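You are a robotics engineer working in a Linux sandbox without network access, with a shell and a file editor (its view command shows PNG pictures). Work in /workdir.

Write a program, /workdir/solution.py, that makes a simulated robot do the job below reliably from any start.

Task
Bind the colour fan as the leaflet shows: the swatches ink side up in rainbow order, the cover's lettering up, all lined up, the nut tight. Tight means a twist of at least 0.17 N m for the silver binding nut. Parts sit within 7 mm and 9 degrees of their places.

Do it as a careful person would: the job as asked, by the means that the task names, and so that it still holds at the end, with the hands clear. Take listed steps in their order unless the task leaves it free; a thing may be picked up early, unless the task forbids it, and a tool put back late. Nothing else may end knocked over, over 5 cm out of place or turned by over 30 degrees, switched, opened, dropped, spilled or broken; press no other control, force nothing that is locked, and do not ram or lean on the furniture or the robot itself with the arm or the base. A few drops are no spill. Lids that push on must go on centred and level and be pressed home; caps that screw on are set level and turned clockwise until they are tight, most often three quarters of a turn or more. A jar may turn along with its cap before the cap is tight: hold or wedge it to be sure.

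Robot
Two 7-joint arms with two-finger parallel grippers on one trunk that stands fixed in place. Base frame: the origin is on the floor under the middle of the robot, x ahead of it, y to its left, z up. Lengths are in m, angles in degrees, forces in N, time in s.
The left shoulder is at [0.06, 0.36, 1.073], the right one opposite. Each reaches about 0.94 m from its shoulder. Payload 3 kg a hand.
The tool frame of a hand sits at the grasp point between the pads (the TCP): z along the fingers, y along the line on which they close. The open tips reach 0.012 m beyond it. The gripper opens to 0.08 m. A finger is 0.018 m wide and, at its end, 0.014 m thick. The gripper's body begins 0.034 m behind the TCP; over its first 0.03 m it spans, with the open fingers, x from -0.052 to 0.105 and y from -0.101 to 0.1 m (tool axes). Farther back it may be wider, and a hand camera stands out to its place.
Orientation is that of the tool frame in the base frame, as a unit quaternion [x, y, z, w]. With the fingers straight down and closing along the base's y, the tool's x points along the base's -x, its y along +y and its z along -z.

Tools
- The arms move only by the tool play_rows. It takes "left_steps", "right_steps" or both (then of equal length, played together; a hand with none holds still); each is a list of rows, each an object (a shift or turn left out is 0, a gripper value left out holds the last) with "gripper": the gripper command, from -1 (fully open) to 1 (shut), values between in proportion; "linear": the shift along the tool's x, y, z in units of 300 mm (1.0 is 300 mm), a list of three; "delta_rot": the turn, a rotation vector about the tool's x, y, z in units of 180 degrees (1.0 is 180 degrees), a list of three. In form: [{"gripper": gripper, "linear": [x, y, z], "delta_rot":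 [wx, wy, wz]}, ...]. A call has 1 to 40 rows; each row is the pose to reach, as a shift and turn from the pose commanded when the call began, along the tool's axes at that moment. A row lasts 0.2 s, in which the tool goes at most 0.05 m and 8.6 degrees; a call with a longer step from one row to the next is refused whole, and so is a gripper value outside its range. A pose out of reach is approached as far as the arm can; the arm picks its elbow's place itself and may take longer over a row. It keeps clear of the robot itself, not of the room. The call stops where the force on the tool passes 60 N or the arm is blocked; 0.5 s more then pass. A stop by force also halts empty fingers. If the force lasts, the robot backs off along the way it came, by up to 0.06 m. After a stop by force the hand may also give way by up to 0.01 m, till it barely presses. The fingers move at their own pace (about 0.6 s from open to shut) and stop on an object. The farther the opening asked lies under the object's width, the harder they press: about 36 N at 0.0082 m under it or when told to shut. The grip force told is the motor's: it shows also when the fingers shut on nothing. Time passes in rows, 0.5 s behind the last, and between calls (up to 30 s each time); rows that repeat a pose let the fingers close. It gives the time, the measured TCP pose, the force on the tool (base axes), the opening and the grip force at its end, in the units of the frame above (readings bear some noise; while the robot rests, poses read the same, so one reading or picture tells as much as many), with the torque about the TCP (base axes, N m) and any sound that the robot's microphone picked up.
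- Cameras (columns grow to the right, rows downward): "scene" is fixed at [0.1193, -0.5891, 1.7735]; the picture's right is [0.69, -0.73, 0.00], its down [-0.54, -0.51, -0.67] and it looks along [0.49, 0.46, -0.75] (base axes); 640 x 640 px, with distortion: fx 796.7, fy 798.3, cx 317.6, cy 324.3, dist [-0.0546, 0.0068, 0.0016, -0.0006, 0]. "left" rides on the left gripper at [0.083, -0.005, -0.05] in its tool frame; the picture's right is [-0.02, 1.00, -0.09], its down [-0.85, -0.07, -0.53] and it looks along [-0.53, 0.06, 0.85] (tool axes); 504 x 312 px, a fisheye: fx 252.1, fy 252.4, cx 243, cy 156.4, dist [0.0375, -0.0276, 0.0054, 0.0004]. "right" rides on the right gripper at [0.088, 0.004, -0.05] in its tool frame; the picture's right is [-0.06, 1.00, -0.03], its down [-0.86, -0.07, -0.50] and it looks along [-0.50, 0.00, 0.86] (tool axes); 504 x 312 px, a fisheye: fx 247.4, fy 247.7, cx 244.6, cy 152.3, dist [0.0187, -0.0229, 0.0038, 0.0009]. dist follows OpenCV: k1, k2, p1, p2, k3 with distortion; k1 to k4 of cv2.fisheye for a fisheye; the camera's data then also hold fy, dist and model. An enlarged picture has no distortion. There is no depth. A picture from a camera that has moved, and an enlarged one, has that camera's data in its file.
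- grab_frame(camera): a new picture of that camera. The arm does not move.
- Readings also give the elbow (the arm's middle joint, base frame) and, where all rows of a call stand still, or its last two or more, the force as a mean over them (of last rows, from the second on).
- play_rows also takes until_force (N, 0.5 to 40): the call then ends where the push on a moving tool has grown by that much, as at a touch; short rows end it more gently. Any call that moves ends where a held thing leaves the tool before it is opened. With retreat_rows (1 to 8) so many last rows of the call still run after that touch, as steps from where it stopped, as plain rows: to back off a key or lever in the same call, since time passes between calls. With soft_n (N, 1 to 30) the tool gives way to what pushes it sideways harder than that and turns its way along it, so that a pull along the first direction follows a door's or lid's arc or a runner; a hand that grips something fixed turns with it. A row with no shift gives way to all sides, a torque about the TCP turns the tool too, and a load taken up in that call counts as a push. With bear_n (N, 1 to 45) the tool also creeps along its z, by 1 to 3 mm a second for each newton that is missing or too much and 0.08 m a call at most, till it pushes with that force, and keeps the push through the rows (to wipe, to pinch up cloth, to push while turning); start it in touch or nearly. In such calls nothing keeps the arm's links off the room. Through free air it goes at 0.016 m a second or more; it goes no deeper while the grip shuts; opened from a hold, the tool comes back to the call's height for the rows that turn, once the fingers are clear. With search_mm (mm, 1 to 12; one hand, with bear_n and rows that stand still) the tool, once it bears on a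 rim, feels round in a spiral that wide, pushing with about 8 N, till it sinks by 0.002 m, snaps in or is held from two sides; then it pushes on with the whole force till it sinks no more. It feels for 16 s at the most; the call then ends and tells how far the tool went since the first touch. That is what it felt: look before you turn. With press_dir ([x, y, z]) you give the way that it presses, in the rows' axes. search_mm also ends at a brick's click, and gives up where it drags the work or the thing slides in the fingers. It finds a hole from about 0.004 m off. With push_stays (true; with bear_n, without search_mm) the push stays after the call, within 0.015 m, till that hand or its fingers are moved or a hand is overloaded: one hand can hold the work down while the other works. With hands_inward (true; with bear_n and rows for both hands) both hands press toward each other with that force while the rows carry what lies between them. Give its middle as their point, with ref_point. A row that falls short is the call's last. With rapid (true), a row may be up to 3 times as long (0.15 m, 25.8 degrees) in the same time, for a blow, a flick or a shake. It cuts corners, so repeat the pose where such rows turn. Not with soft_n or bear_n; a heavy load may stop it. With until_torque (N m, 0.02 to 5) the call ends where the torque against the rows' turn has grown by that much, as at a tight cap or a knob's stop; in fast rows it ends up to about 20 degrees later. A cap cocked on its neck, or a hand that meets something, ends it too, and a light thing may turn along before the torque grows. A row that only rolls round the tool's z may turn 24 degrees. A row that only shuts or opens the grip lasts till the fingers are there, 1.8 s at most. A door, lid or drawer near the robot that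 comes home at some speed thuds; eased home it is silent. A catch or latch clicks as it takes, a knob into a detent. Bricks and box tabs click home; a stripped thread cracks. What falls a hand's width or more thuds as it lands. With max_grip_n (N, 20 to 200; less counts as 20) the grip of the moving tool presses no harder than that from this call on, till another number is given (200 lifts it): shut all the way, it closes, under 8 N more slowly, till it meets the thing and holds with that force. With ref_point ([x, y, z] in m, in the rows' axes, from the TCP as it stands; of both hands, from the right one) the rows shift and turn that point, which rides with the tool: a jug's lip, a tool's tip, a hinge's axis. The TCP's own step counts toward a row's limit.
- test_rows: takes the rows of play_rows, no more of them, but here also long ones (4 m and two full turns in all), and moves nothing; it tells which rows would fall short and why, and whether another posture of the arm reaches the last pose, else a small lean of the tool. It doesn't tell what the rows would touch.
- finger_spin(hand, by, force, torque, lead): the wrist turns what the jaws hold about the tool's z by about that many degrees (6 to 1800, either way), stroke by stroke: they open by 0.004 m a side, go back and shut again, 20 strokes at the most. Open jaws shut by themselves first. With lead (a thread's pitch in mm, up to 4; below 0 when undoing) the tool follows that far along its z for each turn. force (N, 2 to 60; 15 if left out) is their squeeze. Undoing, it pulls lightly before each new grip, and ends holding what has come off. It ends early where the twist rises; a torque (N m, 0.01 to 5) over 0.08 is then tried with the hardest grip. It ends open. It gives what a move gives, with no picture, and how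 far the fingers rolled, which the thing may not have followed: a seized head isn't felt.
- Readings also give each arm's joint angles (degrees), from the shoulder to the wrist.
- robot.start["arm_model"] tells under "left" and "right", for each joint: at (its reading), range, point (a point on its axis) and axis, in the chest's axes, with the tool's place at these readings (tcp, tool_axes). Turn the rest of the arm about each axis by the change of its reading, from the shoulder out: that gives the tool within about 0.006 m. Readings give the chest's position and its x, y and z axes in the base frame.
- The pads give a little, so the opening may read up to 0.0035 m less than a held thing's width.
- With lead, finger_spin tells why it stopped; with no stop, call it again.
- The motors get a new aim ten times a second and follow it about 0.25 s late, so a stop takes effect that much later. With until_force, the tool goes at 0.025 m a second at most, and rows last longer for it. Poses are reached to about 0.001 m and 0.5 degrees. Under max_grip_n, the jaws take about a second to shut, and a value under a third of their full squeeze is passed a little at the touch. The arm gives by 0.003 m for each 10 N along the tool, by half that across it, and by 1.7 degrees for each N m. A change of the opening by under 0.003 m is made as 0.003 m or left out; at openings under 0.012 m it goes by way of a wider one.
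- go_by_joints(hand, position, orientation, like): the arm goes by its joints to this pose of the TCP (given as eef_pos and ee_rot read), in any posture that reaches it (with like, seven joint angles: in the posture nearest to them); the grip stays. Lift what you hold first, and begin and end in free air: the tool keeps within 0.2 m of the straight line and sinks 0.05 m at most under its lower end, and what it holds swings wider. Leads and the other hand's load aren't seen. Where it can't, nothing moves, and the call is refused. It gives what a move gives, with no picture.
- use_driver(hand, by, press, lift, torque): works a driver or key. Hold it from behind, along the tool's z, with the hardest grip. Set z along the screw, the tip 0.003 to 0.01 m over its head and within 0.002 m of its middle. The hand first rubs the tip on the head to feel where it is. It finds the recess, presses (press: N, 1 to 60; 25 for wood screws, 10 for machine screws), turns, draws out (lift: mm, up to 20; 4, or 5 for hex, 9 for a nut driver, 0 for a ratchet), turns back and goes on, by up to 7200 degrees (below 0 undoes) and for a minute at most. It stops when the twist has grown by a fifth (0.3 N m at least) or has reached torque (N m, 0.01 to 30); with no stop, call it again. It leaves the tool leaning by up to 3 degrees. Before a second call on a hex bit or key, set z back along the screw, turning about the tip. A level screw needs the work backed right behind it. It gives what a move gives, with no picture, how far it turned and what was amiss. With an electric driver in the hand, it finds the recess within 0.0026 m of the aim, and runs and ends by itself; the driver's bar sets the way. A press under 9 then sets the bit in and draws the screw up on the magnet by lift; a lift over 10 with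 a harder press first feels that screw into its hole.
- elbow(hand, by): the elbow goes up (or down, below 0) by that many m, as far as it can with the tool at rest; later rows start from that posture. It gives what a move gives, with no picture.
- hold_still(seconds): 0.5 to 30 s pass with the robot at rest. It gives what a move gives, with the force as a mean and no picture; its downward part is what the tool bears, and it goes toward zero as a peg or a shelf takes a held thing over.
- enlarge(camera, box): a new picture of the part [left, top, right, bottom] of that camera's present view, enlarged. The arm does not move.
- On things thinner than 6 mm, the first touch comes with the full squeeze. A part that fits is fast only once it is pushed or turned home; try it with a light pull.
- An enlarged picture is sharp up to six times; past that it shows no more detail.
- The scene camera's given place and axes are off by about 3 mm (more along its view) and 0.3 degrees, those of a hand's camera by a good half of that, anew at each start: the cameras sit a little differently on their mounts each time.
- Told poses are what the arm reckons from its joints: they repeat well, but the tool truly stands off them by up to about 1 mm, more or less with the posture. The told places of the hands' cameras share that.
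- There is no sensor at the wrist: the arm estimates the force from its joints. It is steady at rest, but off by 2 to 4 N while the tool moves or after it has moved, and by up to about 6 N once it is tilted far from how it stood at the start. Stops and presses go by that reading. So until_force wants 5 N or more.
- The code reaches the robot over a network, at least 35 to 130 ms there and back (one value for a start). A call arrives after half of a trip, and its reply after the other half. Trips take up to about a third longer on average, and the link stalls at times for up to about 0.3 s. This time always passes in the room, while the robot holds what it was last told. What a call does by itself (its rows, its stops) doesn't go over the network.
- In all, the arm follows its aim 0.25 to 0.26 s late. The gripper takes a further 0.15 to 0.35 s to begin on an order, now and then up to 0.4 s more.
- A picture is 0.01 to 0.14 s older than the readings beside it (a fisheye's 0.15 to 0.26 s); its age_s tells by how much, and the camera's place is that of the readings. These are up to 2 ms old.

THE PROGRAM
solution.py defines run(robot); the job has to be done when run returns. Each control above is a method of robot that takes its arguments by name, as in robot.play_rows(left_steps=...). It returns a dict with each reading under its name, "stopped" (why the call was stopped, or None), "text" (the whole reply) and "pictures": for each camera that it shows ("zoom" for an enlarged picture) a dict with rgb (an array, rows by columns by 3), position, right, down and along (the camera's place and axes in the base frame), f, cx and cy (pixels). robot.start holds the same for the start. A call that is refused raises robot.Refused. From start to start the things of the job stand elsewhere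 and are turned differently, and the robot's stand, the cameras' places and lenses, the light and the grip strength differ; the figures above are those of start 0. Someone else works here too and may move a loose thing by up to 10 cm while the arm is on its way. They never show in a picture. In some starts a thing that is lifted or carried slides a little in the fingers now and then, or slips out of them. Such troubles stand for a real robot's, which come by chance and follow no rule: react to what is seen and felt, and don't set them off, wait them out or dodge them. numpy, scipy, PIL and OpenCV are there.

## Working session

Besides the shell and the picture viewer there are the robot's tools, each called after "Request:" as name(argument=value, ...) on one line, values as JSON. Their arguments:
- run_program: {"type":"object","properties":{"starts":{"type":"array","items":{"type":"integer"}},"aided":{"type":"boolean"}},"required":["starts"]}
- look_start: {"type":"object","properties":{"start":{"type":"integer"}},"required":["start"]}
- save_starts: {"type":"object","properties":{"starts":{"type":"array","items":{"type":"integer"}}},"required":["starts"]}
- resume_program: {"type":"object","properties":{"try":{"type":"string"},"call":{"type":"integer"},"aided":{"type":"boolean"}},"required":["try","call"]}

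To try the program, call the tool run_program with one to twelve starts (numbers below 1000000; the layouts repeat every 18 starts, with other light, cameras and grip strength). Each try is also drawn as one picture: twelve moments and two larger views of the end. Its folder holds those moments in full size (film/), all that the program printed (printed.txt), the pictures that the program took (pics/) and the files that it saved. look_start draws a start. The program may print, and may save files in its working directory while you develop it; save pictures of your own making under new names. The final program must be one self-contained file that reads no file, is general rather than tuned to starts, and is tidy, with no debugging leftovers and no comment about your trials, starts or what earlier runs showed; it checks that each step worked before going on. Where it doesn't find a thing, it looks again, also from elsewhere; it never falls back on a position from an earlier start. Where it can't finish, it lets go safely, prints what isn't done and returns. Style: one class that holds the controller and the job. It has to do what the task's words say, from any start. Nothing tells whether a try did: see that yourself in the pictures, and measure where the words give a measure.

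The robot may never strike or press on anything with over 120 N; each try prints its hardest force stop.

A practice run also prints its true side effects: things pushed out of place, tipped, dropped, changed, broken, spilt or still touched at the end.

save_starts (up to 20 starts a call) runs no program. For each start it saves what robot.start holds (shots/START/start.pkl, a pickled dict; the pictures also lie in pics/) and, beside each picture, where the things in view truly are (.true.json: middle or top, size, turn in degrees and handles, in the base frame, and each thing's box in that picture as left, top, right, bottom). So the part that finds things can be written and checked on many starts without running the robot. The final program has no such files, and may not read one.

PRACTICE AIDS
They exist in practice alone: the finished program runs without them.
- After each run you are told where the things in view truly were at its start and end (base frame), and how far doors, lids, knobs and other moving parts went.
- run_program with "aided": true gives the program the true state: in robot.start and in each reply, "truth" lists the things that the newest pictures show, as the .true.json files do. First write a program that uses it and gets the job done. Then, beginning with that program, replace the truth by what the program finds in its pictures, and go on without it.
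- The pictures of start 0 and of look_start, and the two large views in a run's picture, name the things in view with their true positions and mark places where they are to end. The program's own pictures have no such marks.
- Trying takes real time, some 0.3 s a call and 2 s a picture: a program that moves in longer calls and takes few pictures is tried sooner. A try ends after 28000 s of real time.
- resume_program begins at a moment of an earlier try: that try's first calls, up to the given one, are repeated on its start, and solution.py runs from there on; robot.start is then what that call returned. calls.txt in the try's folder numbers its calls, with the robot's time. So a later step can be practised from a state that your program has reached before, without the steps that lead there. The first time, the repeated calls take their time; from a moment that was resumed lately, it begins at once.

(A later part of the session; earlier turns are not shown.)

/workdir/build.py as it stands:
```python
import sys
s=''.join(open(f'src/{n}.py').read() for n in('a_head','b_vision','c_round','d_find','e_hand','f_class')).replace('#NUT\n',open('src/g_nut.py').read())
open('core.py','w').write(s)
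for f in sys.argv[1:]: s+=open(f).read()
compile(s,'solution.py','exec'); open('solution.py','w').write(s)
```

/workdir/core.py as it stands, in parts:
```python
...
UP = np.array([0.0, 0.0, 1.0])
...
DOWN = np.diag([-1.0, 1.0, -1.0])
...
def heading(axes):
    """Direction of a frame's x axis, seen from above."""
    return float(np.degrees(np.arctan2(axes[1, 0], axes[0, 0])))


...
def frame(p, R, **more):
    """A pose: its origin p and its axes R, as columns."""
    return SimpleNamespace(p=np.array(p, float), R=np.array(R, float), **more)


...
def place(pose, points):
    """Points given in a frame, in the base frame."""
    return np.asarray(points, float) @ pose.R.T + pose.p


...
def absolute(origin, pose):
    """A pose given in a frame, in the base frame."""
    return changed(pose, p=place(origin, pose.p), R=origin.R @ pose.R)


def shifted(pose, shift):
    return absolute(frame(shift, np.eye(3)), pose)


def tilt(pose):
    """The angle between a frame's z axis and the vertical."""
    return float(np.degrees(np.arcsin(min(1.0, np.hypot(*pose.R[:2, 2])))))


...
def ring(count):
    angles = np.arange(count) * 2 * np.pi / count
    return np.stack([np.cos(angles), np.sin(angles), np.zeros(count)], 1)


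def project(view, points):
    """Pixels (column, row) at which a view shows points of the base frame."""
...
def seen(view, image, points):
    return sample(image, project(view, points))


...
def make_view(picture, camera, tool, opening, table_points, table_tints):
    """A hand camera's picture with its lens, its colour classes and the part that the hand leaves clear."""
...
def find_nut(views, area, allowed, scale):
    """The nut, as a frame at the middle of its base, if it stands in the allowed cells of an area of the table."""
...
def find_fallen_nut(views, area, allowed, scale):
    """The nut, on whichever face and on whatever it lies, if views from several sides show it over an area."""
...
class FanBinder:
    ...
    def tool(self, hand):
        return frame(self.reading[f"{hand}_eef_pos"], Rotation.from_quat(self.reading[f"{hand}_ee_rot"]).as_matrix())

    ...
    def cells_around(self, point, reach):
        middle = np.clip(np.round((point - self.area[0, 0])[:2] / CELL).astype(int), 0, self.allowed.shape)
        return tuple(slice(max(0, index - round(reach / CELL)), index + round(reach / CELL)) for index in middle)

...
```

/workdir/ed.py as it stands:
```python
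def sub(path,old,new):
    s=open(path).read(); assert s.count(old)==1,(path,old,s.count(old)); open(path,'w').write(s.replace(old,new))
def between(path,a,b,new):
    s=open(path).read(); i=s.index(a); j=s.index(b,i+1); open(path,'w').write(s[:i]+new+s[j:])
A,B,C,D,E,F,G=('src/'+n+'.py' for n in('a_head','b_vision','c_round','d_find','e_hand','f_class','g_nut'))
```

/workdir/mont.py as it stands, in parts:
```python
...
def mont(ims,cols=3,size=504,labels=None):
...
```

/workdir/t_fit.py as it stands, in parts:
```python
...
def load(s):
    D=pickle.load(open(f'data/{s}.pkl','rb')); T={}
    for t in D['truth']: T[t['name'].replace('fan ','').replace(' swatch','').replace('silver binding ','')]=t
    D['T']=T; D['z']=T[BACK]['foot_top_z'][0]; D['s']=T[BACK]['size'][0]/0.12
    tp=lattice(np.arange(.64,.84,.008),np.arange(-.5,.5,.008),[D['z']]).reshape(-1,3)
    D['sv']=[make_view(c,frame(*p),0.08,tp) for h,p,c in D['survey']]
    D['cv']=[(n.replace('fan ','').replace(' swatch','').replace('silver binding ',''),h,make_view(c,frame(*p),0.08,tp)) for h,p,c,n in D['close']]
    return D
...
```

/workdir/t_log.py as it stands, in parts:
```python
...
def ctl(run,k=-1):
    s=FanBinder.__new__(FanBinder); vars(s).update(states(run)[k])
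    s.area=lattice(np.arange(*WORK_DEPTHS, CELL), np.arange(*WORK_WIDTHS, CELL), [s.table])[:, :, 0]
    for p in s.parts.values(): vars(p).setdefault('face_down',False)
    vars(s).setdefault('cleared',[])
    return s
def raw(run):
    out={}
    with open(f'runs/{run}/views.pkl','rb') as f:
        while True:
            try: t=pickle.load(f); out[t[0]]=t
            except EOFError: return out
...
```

Request:
run_program(starts=[177,178], aided=true)

```text
start 177: the program ran to its end; ended at 887 s after 588 calls; force stops 0; side effects: none; picture: runs/064_start177/film.png
truly, at the start (base frame, m): fan back cover middle [0.682, 0.282, 0.765], turned -84.0 degrees; purple swatch middle [0.791, -0.034, 0.756], turned -3.0 degrees; blue swatch middle [0.82, 0.395, 0.756], turned 7.0 degrees; teal swatch middle [0.84, 0.197, 0.75], turned 17.0 degrees; green swatch middle [0.788, -0.104, 0.756], turned -3.0 degrees; yellow swatch middle [0.824, 0.314, 0.756], turned 6.0 degrees; orange swatch middle [0.784, -0.173, 0.756], turned -3.0 degrees; red swatch middle [0.837, 0.257, 0.753], turned 6.0 degrees; fan front cover middle [0.795, 0.035, 0.756], turned -3.0 degrees; silver binding nut middle [0.874, 0.102, 0.751], turned -68.0 degrees; drying rack middle [0.769, -0.076, 0.748], turned -84.0 degrees
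truly, at the end (base frame, m): fan back cover middle [0.668, 0.136, 0.765], turned -77.0 degrees; purple swatch middle [0.668, 0.137, 0.752], turned -77.0 degrees; blue swatch middle [0.668, 0.137, 0.755], turned -77.0 degrees; teal swatch middle [0.668, 0.137, 0.759], turned -77.0 degrees; green swatch middle [0.668, 0.136, 0.762], turned -77.0 degrees; yellow swatch middle [0.668, 0.137, 0.765], turned -77.0 degrees; orange swatch middle [0.668, 0.137, 0.768], turned -77.0 degrees; red swatch middle [0.667, 0.137, 0.771], turned -77.0 degrees; fan front cover middle [0.667, 0.136, 0.775], turned -78.0 degrees; silver binding nut middle [0.658, 0.182, 0.787], turned -99.0 degrees

start 178: the program ran to its end; ended at 809 s after 552 calls; force stops 0; side effects: none; picture: runs/064_start178/film.png
truly, at the start (base frame, m): fan back cover middle [0.77, -0.087, 0.767], turned 62.0 degrees; purple swatch middle [0.766, 0.201, 0.759], turned 13.0 degrees; blue swatch middle [0.761, 0.271, 0.754], turned 11.0 degrees; teal swatch middle [0.805, 0.063, 0.757], turned 11.0 degrees; green swatch middle [0.78, 0.114, 0.759], turned 12.0 degrees; yellow swatch middle [0.713, -0.315, 0.759], turned 32.0 degrees; orange swatch middle [0.782, -0.437, 0.759], turned 25.0 degrees; red swatch middle [0.767, -0.361, 0.759], turned 14.0 degrees; fan front cover middle [0.689, -0.244, 0.746], turned 26.0 degrees; silver binding nut middle [0.615, -0.064, 0.754], turned -150.0 degrees; drying rack middle [0.773, -0.386, 0.751], turned -61.0 degrees; drying rack middle [0.788, 0.144, 0.751], turned -43.0 degrees
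truly, at the end (base frame, m): fan back cover middle [0.684, -0.007, 0.767], turned -71.0 degrees; purple swatch middle [0.684, -0.006, 0.755], turned -70.0 degrees; blue swatch middle [0.684, -0.007, 0.758], turned -70.0 degrees; teal swatch middle [0.684, -0.007, 0.761], turned -70.0 degrees; green swatch middle [0.684, -0.007, 0.764], turned -70.0 degrees; yellow swatch middle [0.684, -0.007, 0.767], turned -70.0 degrees; orange swatch middle [0.684, -0.007, 0.77], turned -71.0 degrees; red swatch middle [0.684, -0.007, 0.773], turned -71.0 degrees; fan front cover middle [0.684, -0.007, 0.777], turned -71.0 degrees; silver binding nut middle [0.669, 0.036, 0.788], turned -18.0 degrees; drying rack middle [0.773, -0.387, 0.751], turned -61.0 degrees
```

```bash
cd /workdir && cat runs/063_start177/pics/843_zoom.json; echo; cat mont.py; ls runs/063_start177/pics | grep zoom.png | sed 's/_zoom.png//' | tr '\n' ' '; echo; ls runs/063_start178/pics | grep zoom.png | sed 's/_zoom.png//' | tr '\n' ' '; ls runs/063_start177; head -3 runs/063_start177/calls.txt
```

```text
{"position": [0.5942, 0.12, 0.8961], "right": [-0.9382, 0.3378, 0.0751], "down": [0.3252, 0.7864, 0.5252], "along": [0.1183, 0.5172, -0.8476], "f": 293.2, "cx": 275.3, "cy": 259.9, "age_s": 0.225}
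import sys,cv2,numpy as np
def mont(ims,cols=3,size=504,labels=None):
    out=[]
    for i,im in enumerate(ims):
        s=size/max(im.shape[:2]); im=cv2.resize(im,None,fx=s,fy=s,interpolation=cv2.INTER_AREA if s<1 else cv2.INTER_CUBIC)
        if im.ndim==2: im=np.dstack([im]*3)
        c=np.zeros((size,size,3),np.uint8); c[:im.shape[0],:im.shape[1]]=im[:size,:size]
        if labels: cv2.putText(c,str(labels[i]),(4,14),0,0.45,(0,0,0),3); cv2.putText(c,str(labels[i]),(4,14),0,0.45,(0,255,255),1)
        out.append(c)
    while len(out)%cols: out.append(np.zeros((size,size,3),np.uint8))
    return np.vstack([np.hstack(out[i:i+cols]) for i in range(0,len(out),cols)])
if __name__=='__main__':
    cols,size=int(sys.argv[1]),int(sys.argv[2]); fs=sys.argv[3:]
    cv2.imwrite('view/m.png',mont([cv2.imread(f) for f in fs],cols,size,[f.split('/')[-1] for f in fs]))
006 008 011 016 019 021 034 039 056 060 065 072 076 078 083 086 089 093 098 102 107 112 120 123 125 130 133 135 139 143 145 150 156 160 162 166 169 172 176 180 184 188 195 198 200 204 207 211 215 220 224 231 237 242 246 253 257 259 263 266 268 271 276 279 283 290 293 295 299 301 306 310 314 318 326 329 331 335 338 340 344 348 350 354 360 367 371 375 383 386 388 392 395 397 400 405 407 409 413 419 429 431 433 435 437 442 445 447 449 451 453 456 458 460 462 466 473 476 478 480 482 484 486 488 490 493 496 498 500 505 507 509 512 514 517 519 522 524 526 528 532 534 536 538 541 544 546 548 550 552 554 556 558 560 562 565 567 570 572 574 579 581 583 586 588 590 593 596 598 600 602 606 608 610 612 615 617 619 621 624 626 628 630 632 634 636 638 640 643 645 647 653 655 657 661 663 665 667 670 672 674 676 680 682 685 687 690 692 694 696 698 700 702 704 706 708 710 713 715 718 720 722 727 729 731 734 736 738 740 743 745 747 750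 754 756 758 760 763 765 767 769 771 773 775 777 779 781 784 786 788 791 793 795 800 802 804 807 809 811 813 816 818 820 822 827 829 831 833 837 839 841 843 
005 007 009 016 018 020 032 037 054 058 063 072 075 078 082 085 088 093 095 100 107 110 113 117 125 129 131 135 138 142 145 147 151 155 157 159 164 177 181 185 193 197 199 203 205 208 213 215 217 221 229 232 234 239 246 250 252 256 259 261 265 269 272 276 283 286 288 292 295 299 303 305 309 316 319 321 325 328 330 335 339 341 345 353 356 358 362 364 367 372 374 378 385 391 394 406 409 413 420 423 425 427 437 441 443 449 466 471 487 491 505 510 525 528 532 546 550 566 571 584 588 602 605 609 623 627 637 640 646 660 664 678 682 695 699 716 719 724 739 744 760 766 780 784 799 802 806 819 825 840 844 857 861 calls.txt
film
film.png
pics
printed.txt
solution.py
1 1.2 s play_rows
2 4.4 s play_rows
3 5.9 s go_by_joints
```

```bash
cd /workdir && P=runs/063_start177/pics; python3 mont.py 4 400 $(for n in 388 392 395 397 400 405 407 409 413 419 429 431 433 435 437 843; do echo $P/${n}_zoom.png; done); cat src/c_round.py; sed -n 120,190p src/d_find.py
```

```text
def round_outline(profile, axes=np.eye(3), above=-1.0):
    """The outline of a turned shape, given as (radius, height) pairs, without what lies under `above`."""
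    def outline(view, base):
        points = base + np.concatenate([radius * ring(40) + height * UP for radius, height in profile]) @ axes.T
        hull = cv2.convexHull(project(view, points).astype(np.float32), returnPoints=False)[:, 0]
        corners = points[np.r_[hull, hull[0]]]
        way = np.r_[0, np.cumsum(np.linalg.norm(np.diff(project(view, corners), axis=0), axis=1))]
        points = np.stack([np.interp(np.arange(64) * way[-1] / 64, way, corners[:, k]) for k in range(3)], 1)
        keep = (points - base) @ axes[:, 2] > above
        return points[keep], unit(np.roll(points, -1, 0) - np.roll(points, 1, 0))[keep]
    return outline


def pad_outline(view, tcp):
    """Points on the edges of the hand's own black pads, and the directions of those edges."""
    edges = PAD_EDGES + [0, view.opening / 2, 0]
    edges = np.concatenate([edges, edges[:, ::-1] * [1, -1, 1]])
    points = np.linspace(edges[:, 0], edges[:, 1], 10).reshape(-1, 3)
    return tcp + points @ view.tool.R.T, np.tile(unit(edges[:, 1] - edges[:, 0]), (10, 1)) @ view.tool.R.T


def edge_match(view, points, directions, shifts, blur, dark):
    """For each shift of an outline, how well edges of the picture run along it (0 to 1)."""
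    smooth = cv2.GaussianBlur(np.log(view.rgb + 20), (0, 0), blur)
    pixels = project(view, points + shifts[:, None])
    gx, gy = (sample(cv2.Sobel(smooth, cv2.CV_32F, *order) * view.clear[..., None], pixels) * (blur + 1) / 8
              for order in ((1, 0), (0, 1)))
    tx, ty = unit(project(view, points + 1e-4 * directions) - project(view, points)).T[..., None]
    across = np.maximum(gy * tx - gx * ty, 0 if dark else -np.inf)
    edge = np.maximum(np.linalg.norm(across, axis=-1) - 1.5 * np.linalg.norm(gx * tx + gy * ty, axis=-1), 0)
    return (edge / (edge + 0.15)).mean(1)


def fit_shape(views, guess, outline, reach, dark=False):
    """Finds the place, within reach (x, y, z) of a guess, at which a shape's outline fits the views best."""
    best, reach = np.array(guess, float), np.array(reach, float)
    for step in (0.0008, 0.0003, 0.0001):
        shifts = lattice(*(np.arange(-round(r / step), round(r / step) + 1) * step for r in reach)).reshape(-1, 3)
        scores = np.zeros(len(shifts))
        for view in views:
            blur = max(0.5, 0.4 * step * view.focal[0] / np.linalg.norm(best - view.p))
            scores += edge_match(view, *outline(view, best), shifts, float(blur), dark) / len(views)
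        best = best + shifts[scores.argmax()]
        reach = np.minimum(reach, 1.5 * step)
    return frame(best, np.eye(3), support=float(scores.max()))
    lettered = max(map(lettering, ends)) > 0.33
    cover = max(ends, key=lettering if lettered else brass)
    cover.name = FRONT if lettered else BACK
    return cover


def fit_nut(views, nut, reach):
    """Shifts an upright nut sideways until its rim encloses the pale dome."""
    spots = nut.p + lattice(*2 * [np.arange(-reach, reach, 0.0004)], [0]).reshape(-1, 3) @ nut.R.T
    circles = [(size * NUT_RADIUS * ring(32) + NUT_RIM * UP) @ nut.R.T * nut.scale for size in (0.75, 0.88, 1.02, 1.15)]
    rims = [overhead(views, "pale", spots[:, None] + circle) for circle in circles]
    scores = np.mean(rims[0] + rims[1] - rims[2] - rims[3], axis=1) / 2
    return frame(spots[scores.argmax()], nut.R, name=NUT, scale=nut.scale, support=float(scores.max()))


def find_nut(views, area, allowed, scale):
    """The nut, as a frame at the middle of its base, if it stands in the allowed cells of an area of the table."""
    radii = np.linalg.norm(lattice(*2 * [np.arange(-9, 10) * CELL], [0])[:, :, 0], axis=-1)
    pale = cv2.filter2D(overhead(views, "pale", area + NUT_RIM * scale * UP), -1, (radii < 0.01) / np.sum(radii < 0.01))
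    score = (pale - cv2.dilate(pale, np.uint8(np.abs(radii - 0.026) < 0.002))) * allowed
    nuts = {}
    while score.max() > 0.15:
        spot = area[np.unravel_index(score.argmax(), score.shape)]
        nut = fit_nut(views, frame(spot, np.eye(3), scale=scale), 0.005)
        if nut.support > 0.12:
            nuts[nut.support * score.max() ** 0.5] = nut
        score[np.linalg.norm(area - spot, axis=-1) < 0.02] = 0
    return nuts[max(nuts)] if nuts else None


def find_fallen_nut(views, area, allowed, scale):
    """The nut, on whichever face and on whatever it lies, if views from several sides show it over an area."""
    def fit(axes):
        def outline(view, base):
            body = round_outline(NUT_SHAPE * scale, axes)(view, base)
            hole = base + 0.004 * scale * ring(32) @ axes.T, np.cross(UP, ring(32)) @ axes.T
            return np.concatenate([body, hole], axis=1) if shows_hole(view) else body

        def shows_hole(view):
            return unit(guess - view.p) @ axes[:, 2] > 0.2

        guess = rough.p + (0.014 * UP - 0.004 * abs(axes[2, 2]) * UP - NUT_TOP / 2 * axes[:, 2]) * scale
        nut = changed(fit_shape(views, guess, outline, (0.004, 0.004, 0.0072)), R=axes, name=NUT, scale=scale)
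        shades = [np.median(seen(view, view.tint, place(nut, [0.008 * ring(12), 0.002 * ring(12)]))[..., 2], axis=1)
                  for view in views if shows_hole(view)]
        nut.support += 0.15 * (min(0.6, np.mean(shades, axis=0) @ [1, -1]) - 0.25) if shades else 0
        return nut

    nuts = [find_nut(views, area + height * UP, allowed, scale) for height in np.arange(0, 0.048, 0.004)]
    rough = max((nut for nut in nuts if nut and nut.support > 0.2), key=lambda nut: nut.support, default=None)
    lies = [np.eye(3), FLIP, *(turn("z", yaw) @ turn("y", 90) for yaw in range(0, 360, 20))]
    return rough and max(map(fit, lies), key=lambda nut: nut.support)


def fit_held_plate(view, plate):
    """The pose of a plate in the fingers, or None. It is then masked out of the view."""
    kept, slid = (fit_plate([view], fit_plate([view], plate, reaches), (0.001, 0.0005), with_hole=True)
                  for reaches in ((0.008, 0.004, 0.002), (0.025, 0.015, 0.01, 0.006, 0.004, 0.002)))
    best = slid if slid.support > kept.support + 0.04 else kept
    hide(view, np.concatenate([face(best, 0.002) - depth * best.R[:, 2] for depth in (0, 0.004)]))
    return best if best.support > 0.55 else None


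def fit_held_nut(view, nut):
    """The pose of the nut in the fingers, or None. It keeps its depth in them unless it has clearly slid."""
    outline = round_outline(NUT_SHAPE * nut.scale, nut.R)
    kept, slid = (fit_shape([unmasked(view)], nut.p, outline, reach) for reach in ((0.003, 0.003, 0), [0.0072] * 3))
    best = slid if slid.support > kept.support + 0.08 else kept
    axes = nut.R @ turn("z", heading(nut.R.T @ view.tool.R))
    hide(view, outline(view, best.p)[0])
    return frame(best.p, axes, name=NUT, scale=nut.scale, support=best.support) if best.support > 0.25 else None
```

View /workdir/view/m.png

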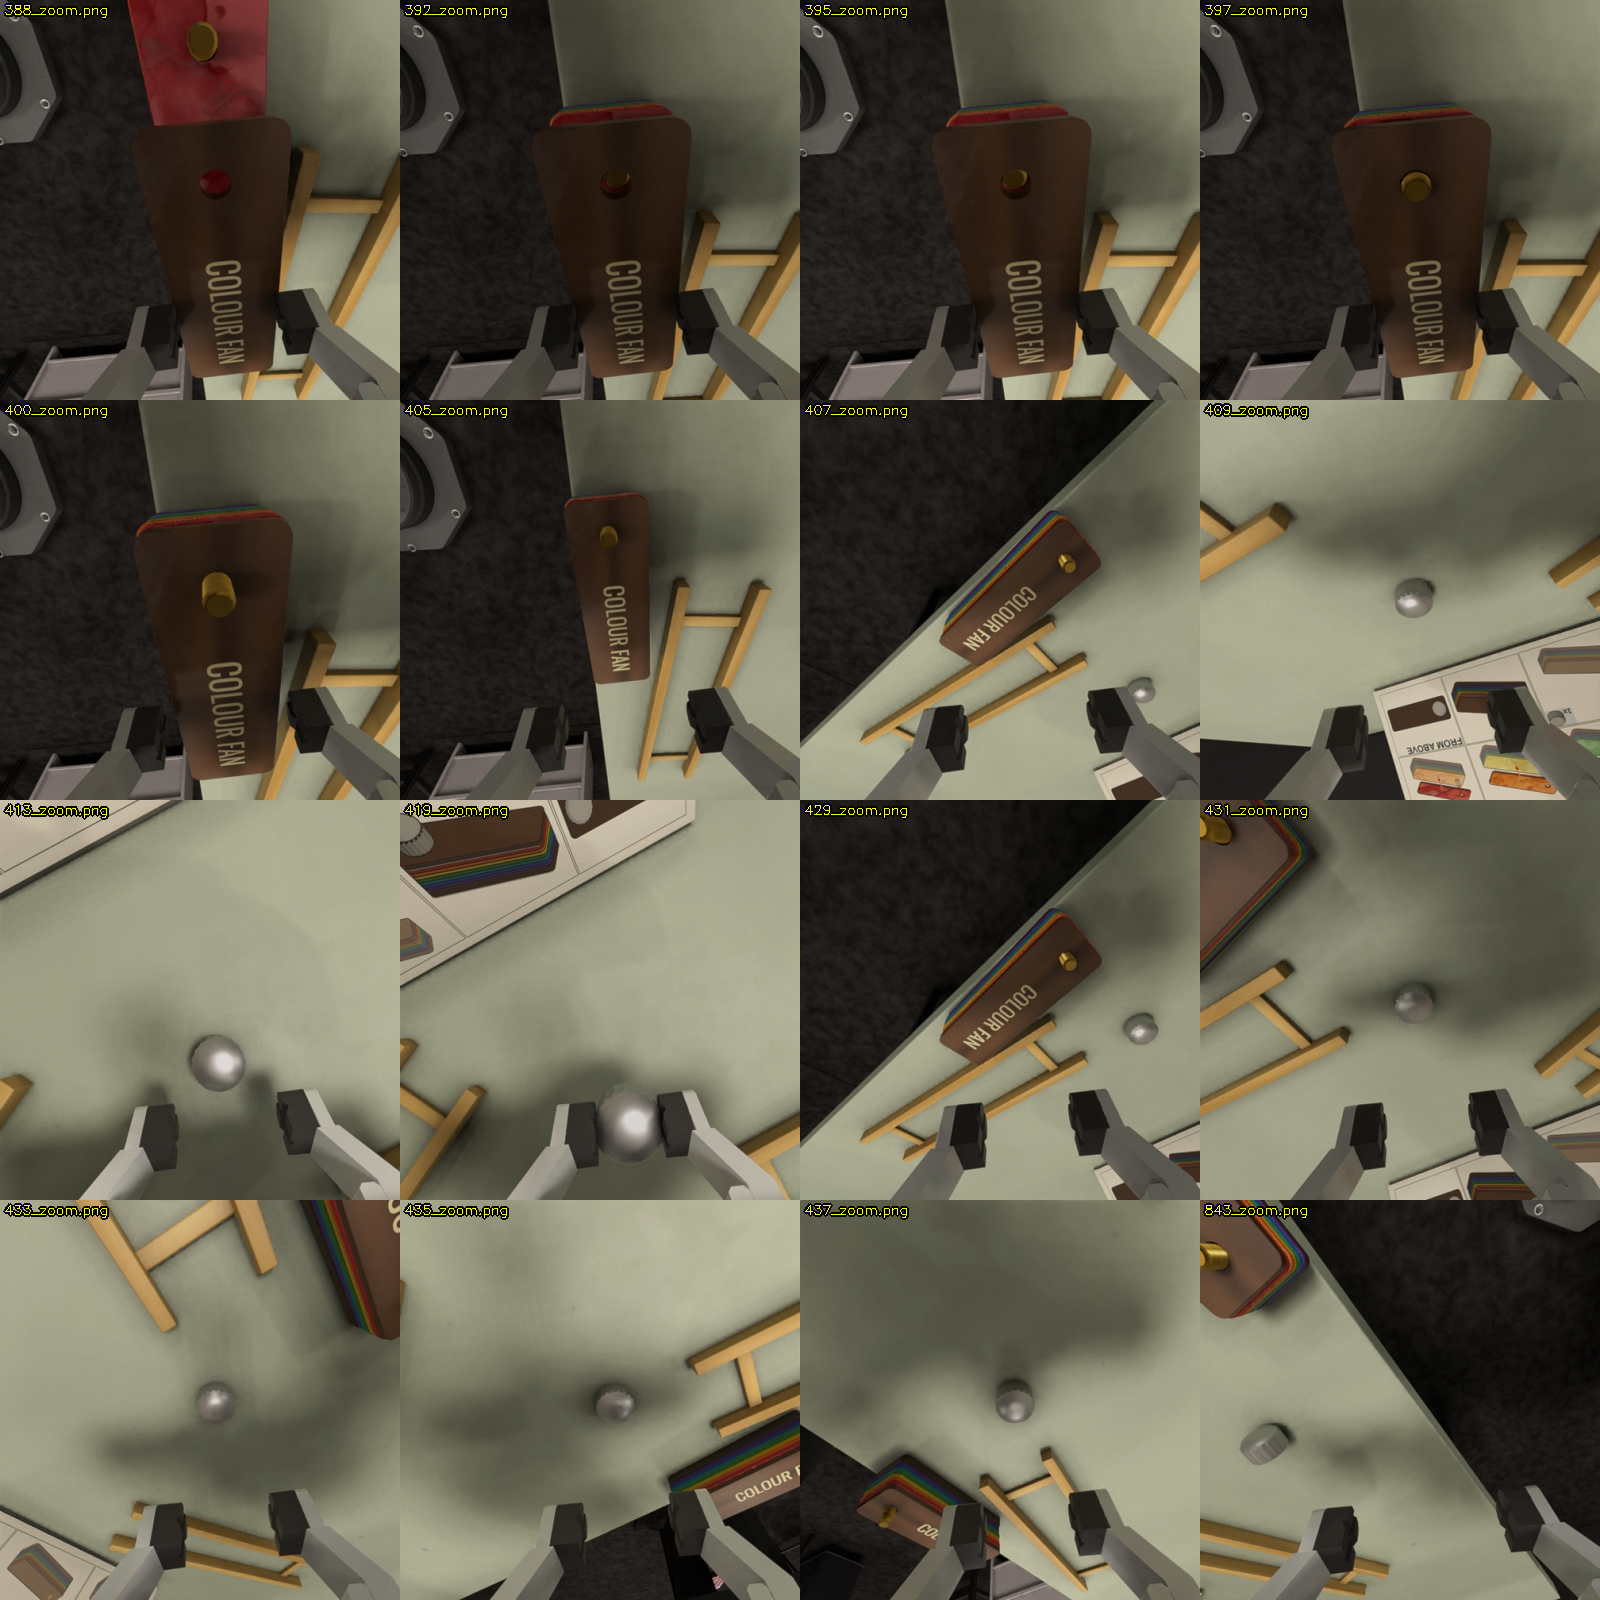

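```bash
cd /workdir && P=runs/063_start177/pics; python3 mont.py 5 320 $(for n in 442 445 447 453 456 460 462 466 473 476 478 480 482 484 486 488 490 493 496 498; do echo $P/${n}_zoom.png; done)
```

```text
(no output)
```

View /workdir/view/m.png

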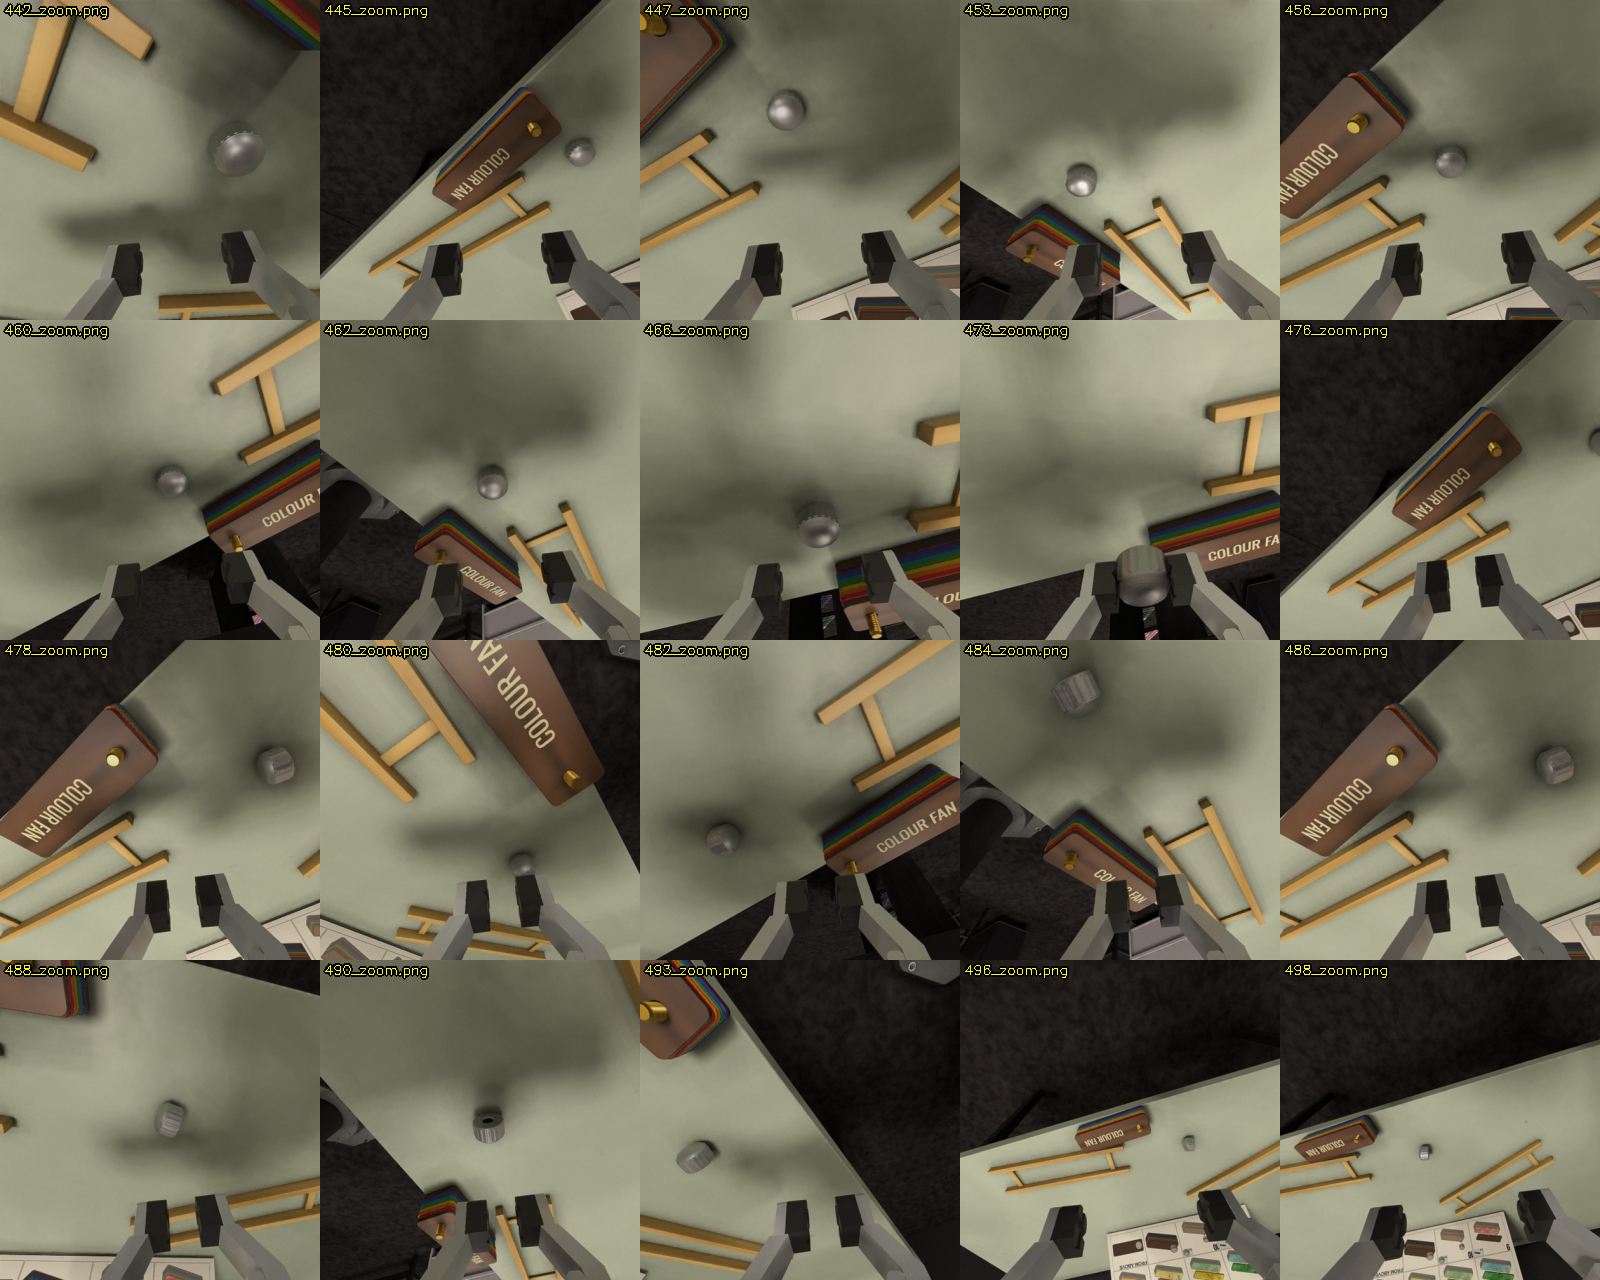

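```bash
cd /workdir && sed -n 88,160p src/b_vision.py
```

```text
    return sample(image, project(view, points))


def hide(view, points):
    """Marks the part of a view that a body with these corners covers."""
    pixels = np.clip(project(view, points.reshape(-1, 3)), -2000, 2000)
    cv2.fillConvexPoly(view.clear, cv2.convexHull(pixels.astype(np.int32)), 0)


def unmasked(view):
    return changed(view, clear=np.ones_like(view.clear))


def make_view(picture, camera, tool, opening, table_points, table_tints):
    """A hand camera's picture with its lens, its colour classes and the part that the hand leaves clear."""
    view = frame(camera.p, camera.R, tool=tool, opening=opening)
    view.focal = np.array([picture["f"], picture.get("fy", picture["f"])])
    view.centre = np.array([picture["cx"], picture["cy"]])
    view.fisheye = picture["dist"] if picture.get("model") == "fisheye" else None
    view.rgb = cv2.GaussianBlur(np.asarray(picture["rgb"], np.float32), (0, 0), 0.8)

    view.clear = np.zeros(view.rgb.shape[:2], np.float32)
    view.clear[3:-3, 3:-3] = 1
    hide(view, place(tool, lattice([-0.03, 0.021], np.linspace(-0.1, 0.1, 9), [-0.045, -0.034])))
    for side in (-1, 1):
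        for half, across, along in ((0.011, (-0.002, 0.016), (-0.008, 0.014)),
                                    (0.013, (0.005, 0.027), (-0.036, -0.005))):
            hide(view, place(tool, lattice([-half, half], side * (opening / 2 + np.array(across)), along)))

    logs = np.log(view.rgb + 8)
    tint = np.dstack([logs[..., 0] - logs[..., 1], logs[..., 2] - logs[..., 1], logs.mean(-1)])
    table = seen(view, tint, table_points)[seen(view, view.clear, table_points) > 0.99]
    if len(table) < 30:
        table = tint[::6, ::6][view.clear[::6, ::6] > 0]
    table = table[::len(table) // 600 + 1]
    alike = np.linalg.norm(table[:, None, :2] - table[None, :, :2], axis=-1) < 0.04
    view.table = np.median(table[alike[alike.sum(1).argmax()]], axis=0)
    usual = np.median(table_tints, axis=0) if len(table_tints) > 2 else view.table
    view.tint = tint - (view.table if np.linalg.norm((view.table - usual)[:2]) < 0.06 else usual)

    odds = {}
    for name, (a, b, along, across, light, light_spread) in COLOURS.items():
        ux, uy = (float(value) for value in unit(np.array([a, b])))
        da, db = view.tint[..., 0] - a, view.tint[..., 1] - b
        distance = (((da * ux + db * uy) / along) ** 2 + ((db * ux - da * uy) / across) ** 2
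                    + ((view.tint[..., 2] - light) / light_spread) ** 2)
        odds[name] = (1 + distance / 8) ** -5.5 / (along * across * light_spread)
    total = sum(odds.values())
    view.share = {name: value / total for name, value in odds.items()}
    paleness = np.clip(4 * (view.tint[..., 0] + view.tint[..., 1]) + 1.5 * np.maximum(view.tint[..., 2], 0), 0, 1)
    view.share["pale"] = (view.share["grey"] + view.share["table"]) * (view.tint[..., 2] > -0.7) * paleness
    return view


def paint(plate):
    """The colour class of a plate's upper face. A swatch's back is white."""
    return "brown" if plate.name in (FRONT, BACK) else "pale" if plate.face_down else plate.name


def plate_outline(with_hole):
    """Points around a plate's top face and their outward normals, at a scale of 1."""
    points, normals = [], []
    a, b = LENGTH / 2 - CORNER, WIDTH / 2 - CORNER
    for sign in (-1, 1):
        for x in np.linspace(-a, a, 44):
            points.append([x, sign * WIDTH / 2, 0])
            normals.append([0, sign, 0])
        for y in np.linspace(-b, b, 16):
            points.append([sign * LENGTH / 2, y, 0])
            normals.append([sign, 0, 0])
    for normal in ring(16):
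        if abs(normal[0] * normal[1]) > 0.1:
            points.append(np.sign(normal) * [a, b, 0] + CORNER * normal)
```

```bash
cd /workdir && cat >> t_log.py <<'E'
def getpic(run,n,s,twin,op=0.03):
    import json
    j=json.load(open(f'runs/{run}/pics/{n:03d}_zoom.json')); j['rgb']=cv2.imread(f'runs/{run}/pics/{n:03d}_zoom.png')[:,:,::-1]
    fs={t[5]:(t[1]['f'],t[1]['cx']) for t in raw(twin).values()}; hand=min(fs,key=lambda h:abs(fs[h][0]-j['f'])+abs(fs[h][1]-j['cx']))
    axes=Rotation.from_matrix(np.stack([j[k] for k in("right","down","along")],1)).as_matrix(); cam=frame(j['position'],axes); tool=absolute(cam,s.mount[hand]); cam=shifted(cam,-tool.R@s.camera_error[hand])
    v=make_view(j,cam,tool,op,s.area[::3,::3][s.bare[::3,::3]],s.table_tints[hand]); v.hand=hand; v.n=n; v.im=np.ascontiguousarray(j['rgb'][:,:,::-1]); return v
E
python3 build.py >/dev/null; cat > t_177.py <<'E'
from t_log import *
from mont import mont
s=ctl('064_start177'); P=lambda n,op=0.014:getpic('063_start177',n,s,'064_start177',op)
true=np.array([.732,.19,.754]); ims=[]
for n in (431,478,482,484,488,490,493,498):
    v=P(n); p=true if n>470 else np.array([.79,.12,.754]); c=s.cells_around(p,0.08)
    nut=find_nut([v],s.area[c],s.allowed[c],s.scale)
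    if n<470: p=nut.p+0.0125*UP
    t=seen(v,v.tint,p+0.006*ring(12)).mean(0); tb=seen(v,v.tint,p+0.03*ring(12))
    print(n,v.hand,nut and (np.round(nut.p*1e3),round(nut.support,2)),'nut tint',t.round(3),'around',np.median(tb,0).round(3),'table',v.table.round(3))
    u,w=project(v,p).astype(int); u=np.clip(u,70,433); w=np.clip(w,70,433); cr=np.s_[w-70:w+70,u-70:u+70]
    ims+=[v.im[cr],(v.share['pale'][cr]*255).astype(np.uint8),np.clip(128+600*(v.tint[cr][...,0]+v.tint[cr][...,1]),0,255).astype(np.uint8)]
cv2.imwrite('view/m.png',mont(ims,6,240))
vs=[P(n) for n in (478,480,482,484)]; c=s.cells_around(true,0.08)
print([(lambda n:n and round(n.support,2))(find_nut(vs,s.area[c]+h*UP,s.allowed[c],s.scale)) for h in np.arange(0,0.048,0.004)])
E
python3 t_177.py
```

```text
431 left (array([783., 125., 741.]), 0.36) nut tint [ 0.061  0.074 -0.405] around [ 0.004 -0.014 -0.346] table [-3.000e-03 -1.650e-01  5.004e+00]
478 left (array([737., 197., 741.]), 0.24) nut tint [ 0.039  0.047 -0.62 ] around [ 0.005 -0.023 -0.603] table [-4.000e-03 -1.670e-01  5.114e+00]
482 left (array([729., 200., 741.]), 0.33) nut tint [ 0.039  0.056 -0.42 ] around [ 0.004 -0.014 -0.429] table [-4.00e-03 -1.81e-01  4.79e+00]
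484 left (array([732., 194., 741.]), 0.22) nut tint [ 0.055  0.062 -0.417] around [-0.    -0.017 -0.437] table [-2.000e-03 -1.670e-01  4.955e+00]
488 left (array([735., 192., 741.]), 0.22) nut tint [ 0.035  0.069 -0.209] around [ 0.002 -0.006 -0.126] table [-3.000e-03 -1.720e-01  4.926e+00]
490 left (array([732., 187., 741.]), 0.19) nut tint [ 0.032  0.038 -0.664] around [ 0.003  0.007 -0.019] table [-2.000e-03 -1.590e-01  5.082e+00]
493 left (array([739., 196., 741.]), 0.24) nut tint [ 0.029  0.061 -0.282] around [-0.     0.004  0.053] table [-0.005 -0.173  4.961]
498 left (array([737., 193., 741.]), 0.21) nut tint [ 0.037  0.094 -0.045] around [ 0.     0.003 -0.027] table [-5.000e-03 -1.650e-01  5.081e+00]
[0.18, 0.23, 0.23, 0.2, 0.15, None, None, None, None, None, None, None]
```

View /workdir/view/m.png

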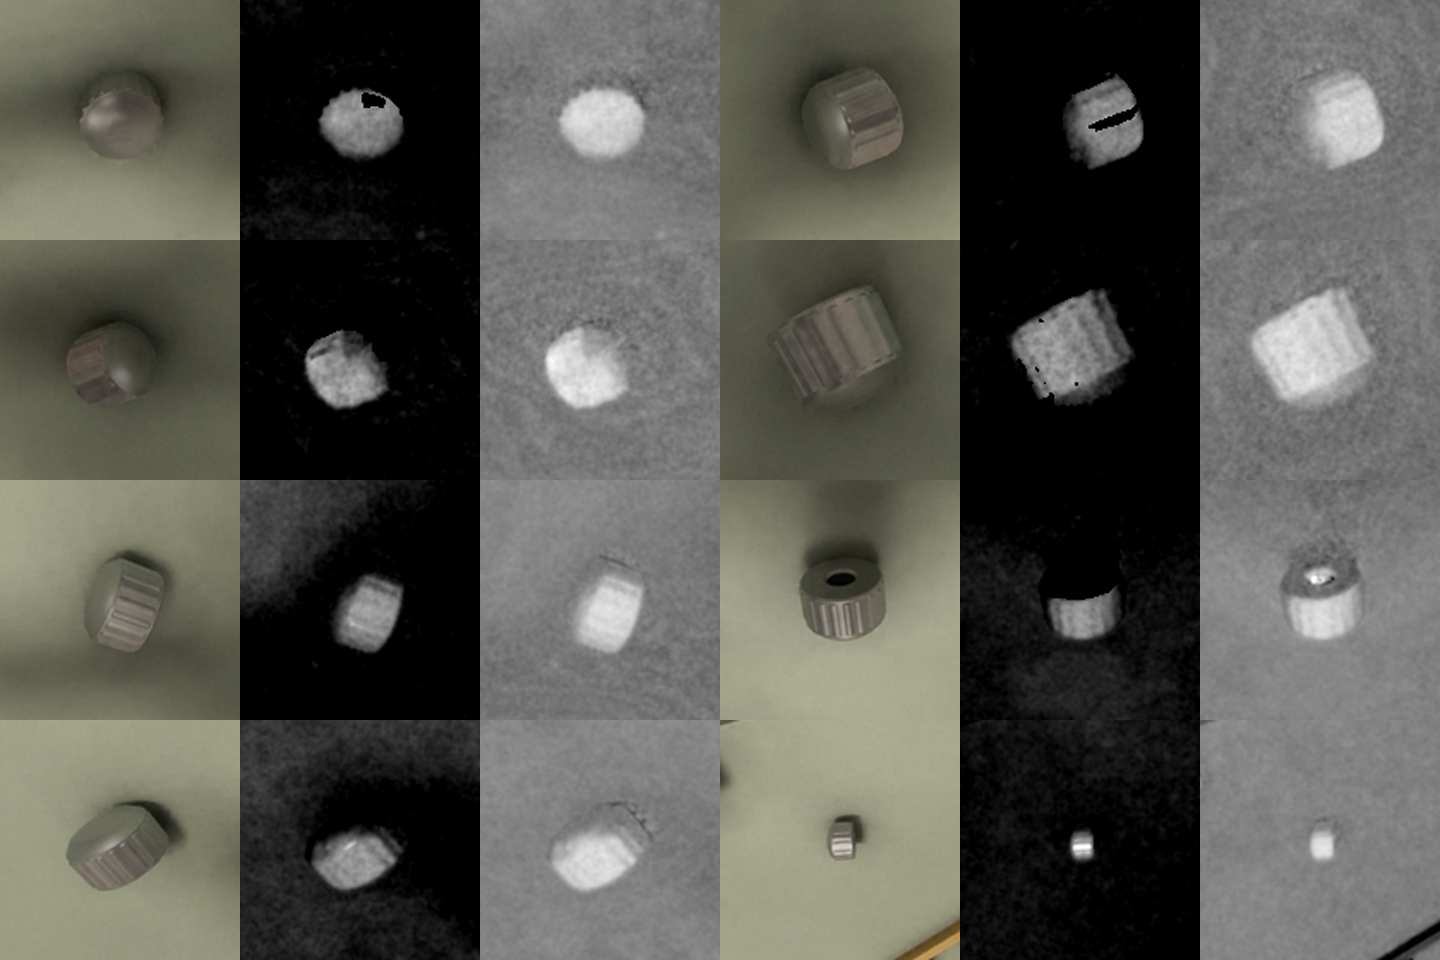

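```bash
cd /workdir && grep -h "find -> <nut" runs/0[3-6]*/log.txt | sed 's/.*sup=\([0-9.]*\).*/\1/' | sort -n | head -20 | tr '\n' ' '; echo; grep "find_dropped_nut ->" runs/0[3-6]*/log.txt | sed 's/runs.\(.*\).log.*\] h[^ ]* \(t[^ ]*\) sup=\([0-9.]*\).*/\3 \2 \1/' | sort -n | head -12 | tr '\n' ';'; echo; cat > t_177.py <<'E'
from t_log import *
import json,glob,time
s=ctl('064_start177'); P=lambda n,op=0.06:getpic('063_start177',n,s,'064_start177',op)
true=np.array([.732,.19,.754])
for n in (528,532,534,536,538,541,544,546,548,550,552,554,556,558,560,562):
    v=P(n); print(n,np.round(v.tool.p*1e3),round(heading(v.tool.R@DOWN)),end=' | ')
print()
for ns in ((431,433,435,437),(456,458,460,462),(478,480,482,484),(554,556,558,560),(556,558,560,562)):
    vs=[P(n) for n in ns]; c=s.cells_around(vs[0].tool.p,0.08)
    print(ns,[(lambda n:n and round(n.support,2))(find_nut(vs,s.area[c]+h*UP,s.allowed[c],s.scale)) for h in np.arange(0,0.024,0.004)])
    nut=find_fallen_nut(vs,s.area[c],s.allowed[c],s.scale); print(nut and (np.round(place(nut,0.009*UP)*1e3),nut.R[:,2].round(2),nut.support))
E
python3 t_177.py
```

```text
0.361 0.365 0.369 0.379 0.383 0.395 0.396 0.399 0.4 0.412 0.423 0.425 0.43 0.439 0.442 0.445 0.449 0.456 0.459 0.462 
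0.216 t0.0 052_start159;0.228 t0.0 060_start159;0.23 t0.0 045_start73;0.23 t0.0 045_start73;0.231 t0.0 058_start159;0.235 t0.0 045_start73;0.257 t0.0 045_start64;0.258 t0.0 044_start73;0.262 t0.0 044_start64;0.264 t0.0 045_start64;0.265 t0.0 044_start73;0.266 t0.0 046_start133;
528 [500. 550. 996.] 0 | 532 [499.   1. 996.] 0 | 534 [ 499. -170.  995.] 0 | 536 [ 500. -340.  995.] 0 | 538 [ 500. -549.  996.] 0 | 541 [738. 195. 845.] -14 | 544 [736. 192. 846.] 26 | 546 [737. 193. 846.] -94 | 548 [619. 202. 846.] 74 | 550 [675.  46. 871.] -27 | 552 [741. 196. 846.] -14 | 554 [741. 196. 846.] 76 | 556 [742. 197. 846.] 167 | 558 [741. 197. 846.] -104 | 560 [741. 197. 846.] -13 | 562 [736. 192. 846.] 26 | 
(431, 433, 435, 437) [0.4, 0.27, 0.18, 0.14, None, None]
(array([783., 125., 751.]), array([0., 0., 1.]), 0.28680468969413847)
(456, 458, 460, 462) [0.43, 0.28, 0.19, 0.15, None, None]
(array([733., 126., 749.]), array([0., 0., 1.]), 0.2858050426261267)
(478, 480, 482, 484) [None, None, None, None, None, None]
None
(554, 556, 558, 560) [0.15, 0.2, 0.18, 0.16, None, None]
None
(556, 558, 560, 562) [0.14, 0.18, 0.17, 0.15, None, None]
None
```

```bash
cd /workdir && python3 - <<'E'
from ed import *
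sub(D,"if nut and nut.support > 0.2), key","if nut), key")
E
python3 build.py >/dev/null; cat > t_177.py <<'E'
from t_log import *
import json,glob,time,builtins
s=ctl('064_start177'); P=lambda n,op=0.06:getpic('063_start177',n,s,'064_start177',op)
true=np.array([.732,.19,.754])
def mx(it,*a,**k):
    if isinstance(it,map):
        it=list(it); print('  ',[(round(tilt(n)),round(np.degrees(np.arctan2(n.R[1,2],n.R[0,2]))),round(n.support,3)) for n in sorted(it,key=lambda n:-n.support)[:5]],'up',round(it[0].support,3),'down',round(it[1].support,3))
    return builtins.max(it,*a,**k)
core.max=mx
for ns in ((478,480,482,484),(552,554,556,558),):
    vs=[P(n) for n in ns]; c=s.cells_around(true,0.08)
    nut=find_fallen_nut(vs,s.area[c],s.allowed[c],s.scale); print(ns,nut and (np.round(place(nut,0.009*UP)*1e3),nut.R[:,2].round(2),nut.support))
# false alarms: views without the nut
for ns in ((478,480,482,484),(552,554,556,558),(431,433,435,437)):
    vs=[P(n) for n in ns]; c=s.cells_around(true,0.18); al=s.allowed[c]&(np.linalg.norm((s.area[c]-(true if ns[0]>470 else [.783,.125,0]))[...,:2],axis=-1)>0.04)
    print([(lambda n:n and round(n.support,2))(find_nut(vs,s.area[c]+h*UP,al,s.scale)) for h in np.arange(0,0.048,0.004)],[(lambda n:n and round(n.support,2))(find_nut([v],s.area[c],al,s.scale)) for v in vs])
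E
python3 t_177.py
```

```text
   [(90, -60, 0.057), (90, 160, 0.056), (90, -140, 0.052), (0, 0, 0.052), (90, -80, 0.051)] up 0.052 down -0.007
(478, 480, 482, 484) (array([817., 199., 800.]), array([ 0.5 , -0.87,  0.  ]), 0.0570818483057517)
   [(90, -100, 0.394), (90, -80, 0.316), (0, 0, 0.247), (90, -120, 0.237), (90, 80, np.float64(0.232))] up 0.247 down 0.149
(552, 554, 556, 558) (array([732., 190., 755.]), array([-0.17, -0.98,  0.  ]), 0.3943428145510518)
[0.16, None, None, None, None, None, 0.15, 0.16, 0.14, 0.15, 0.25, 0.27] [None, 0.16, 0.13, 0.26]
[None, None, None, None, 0.21, 0.24, 0.23, 0.24, 0.24, 0.23, 0.17, 0.24] [None, None, None, None]
[0.17, 0.15, 0.14, 0.16, 0.15, 0.15, 0.14, 0.14, 0.13, 0.13, 0.19, 0.2] [None, None, 0.17, None]
```

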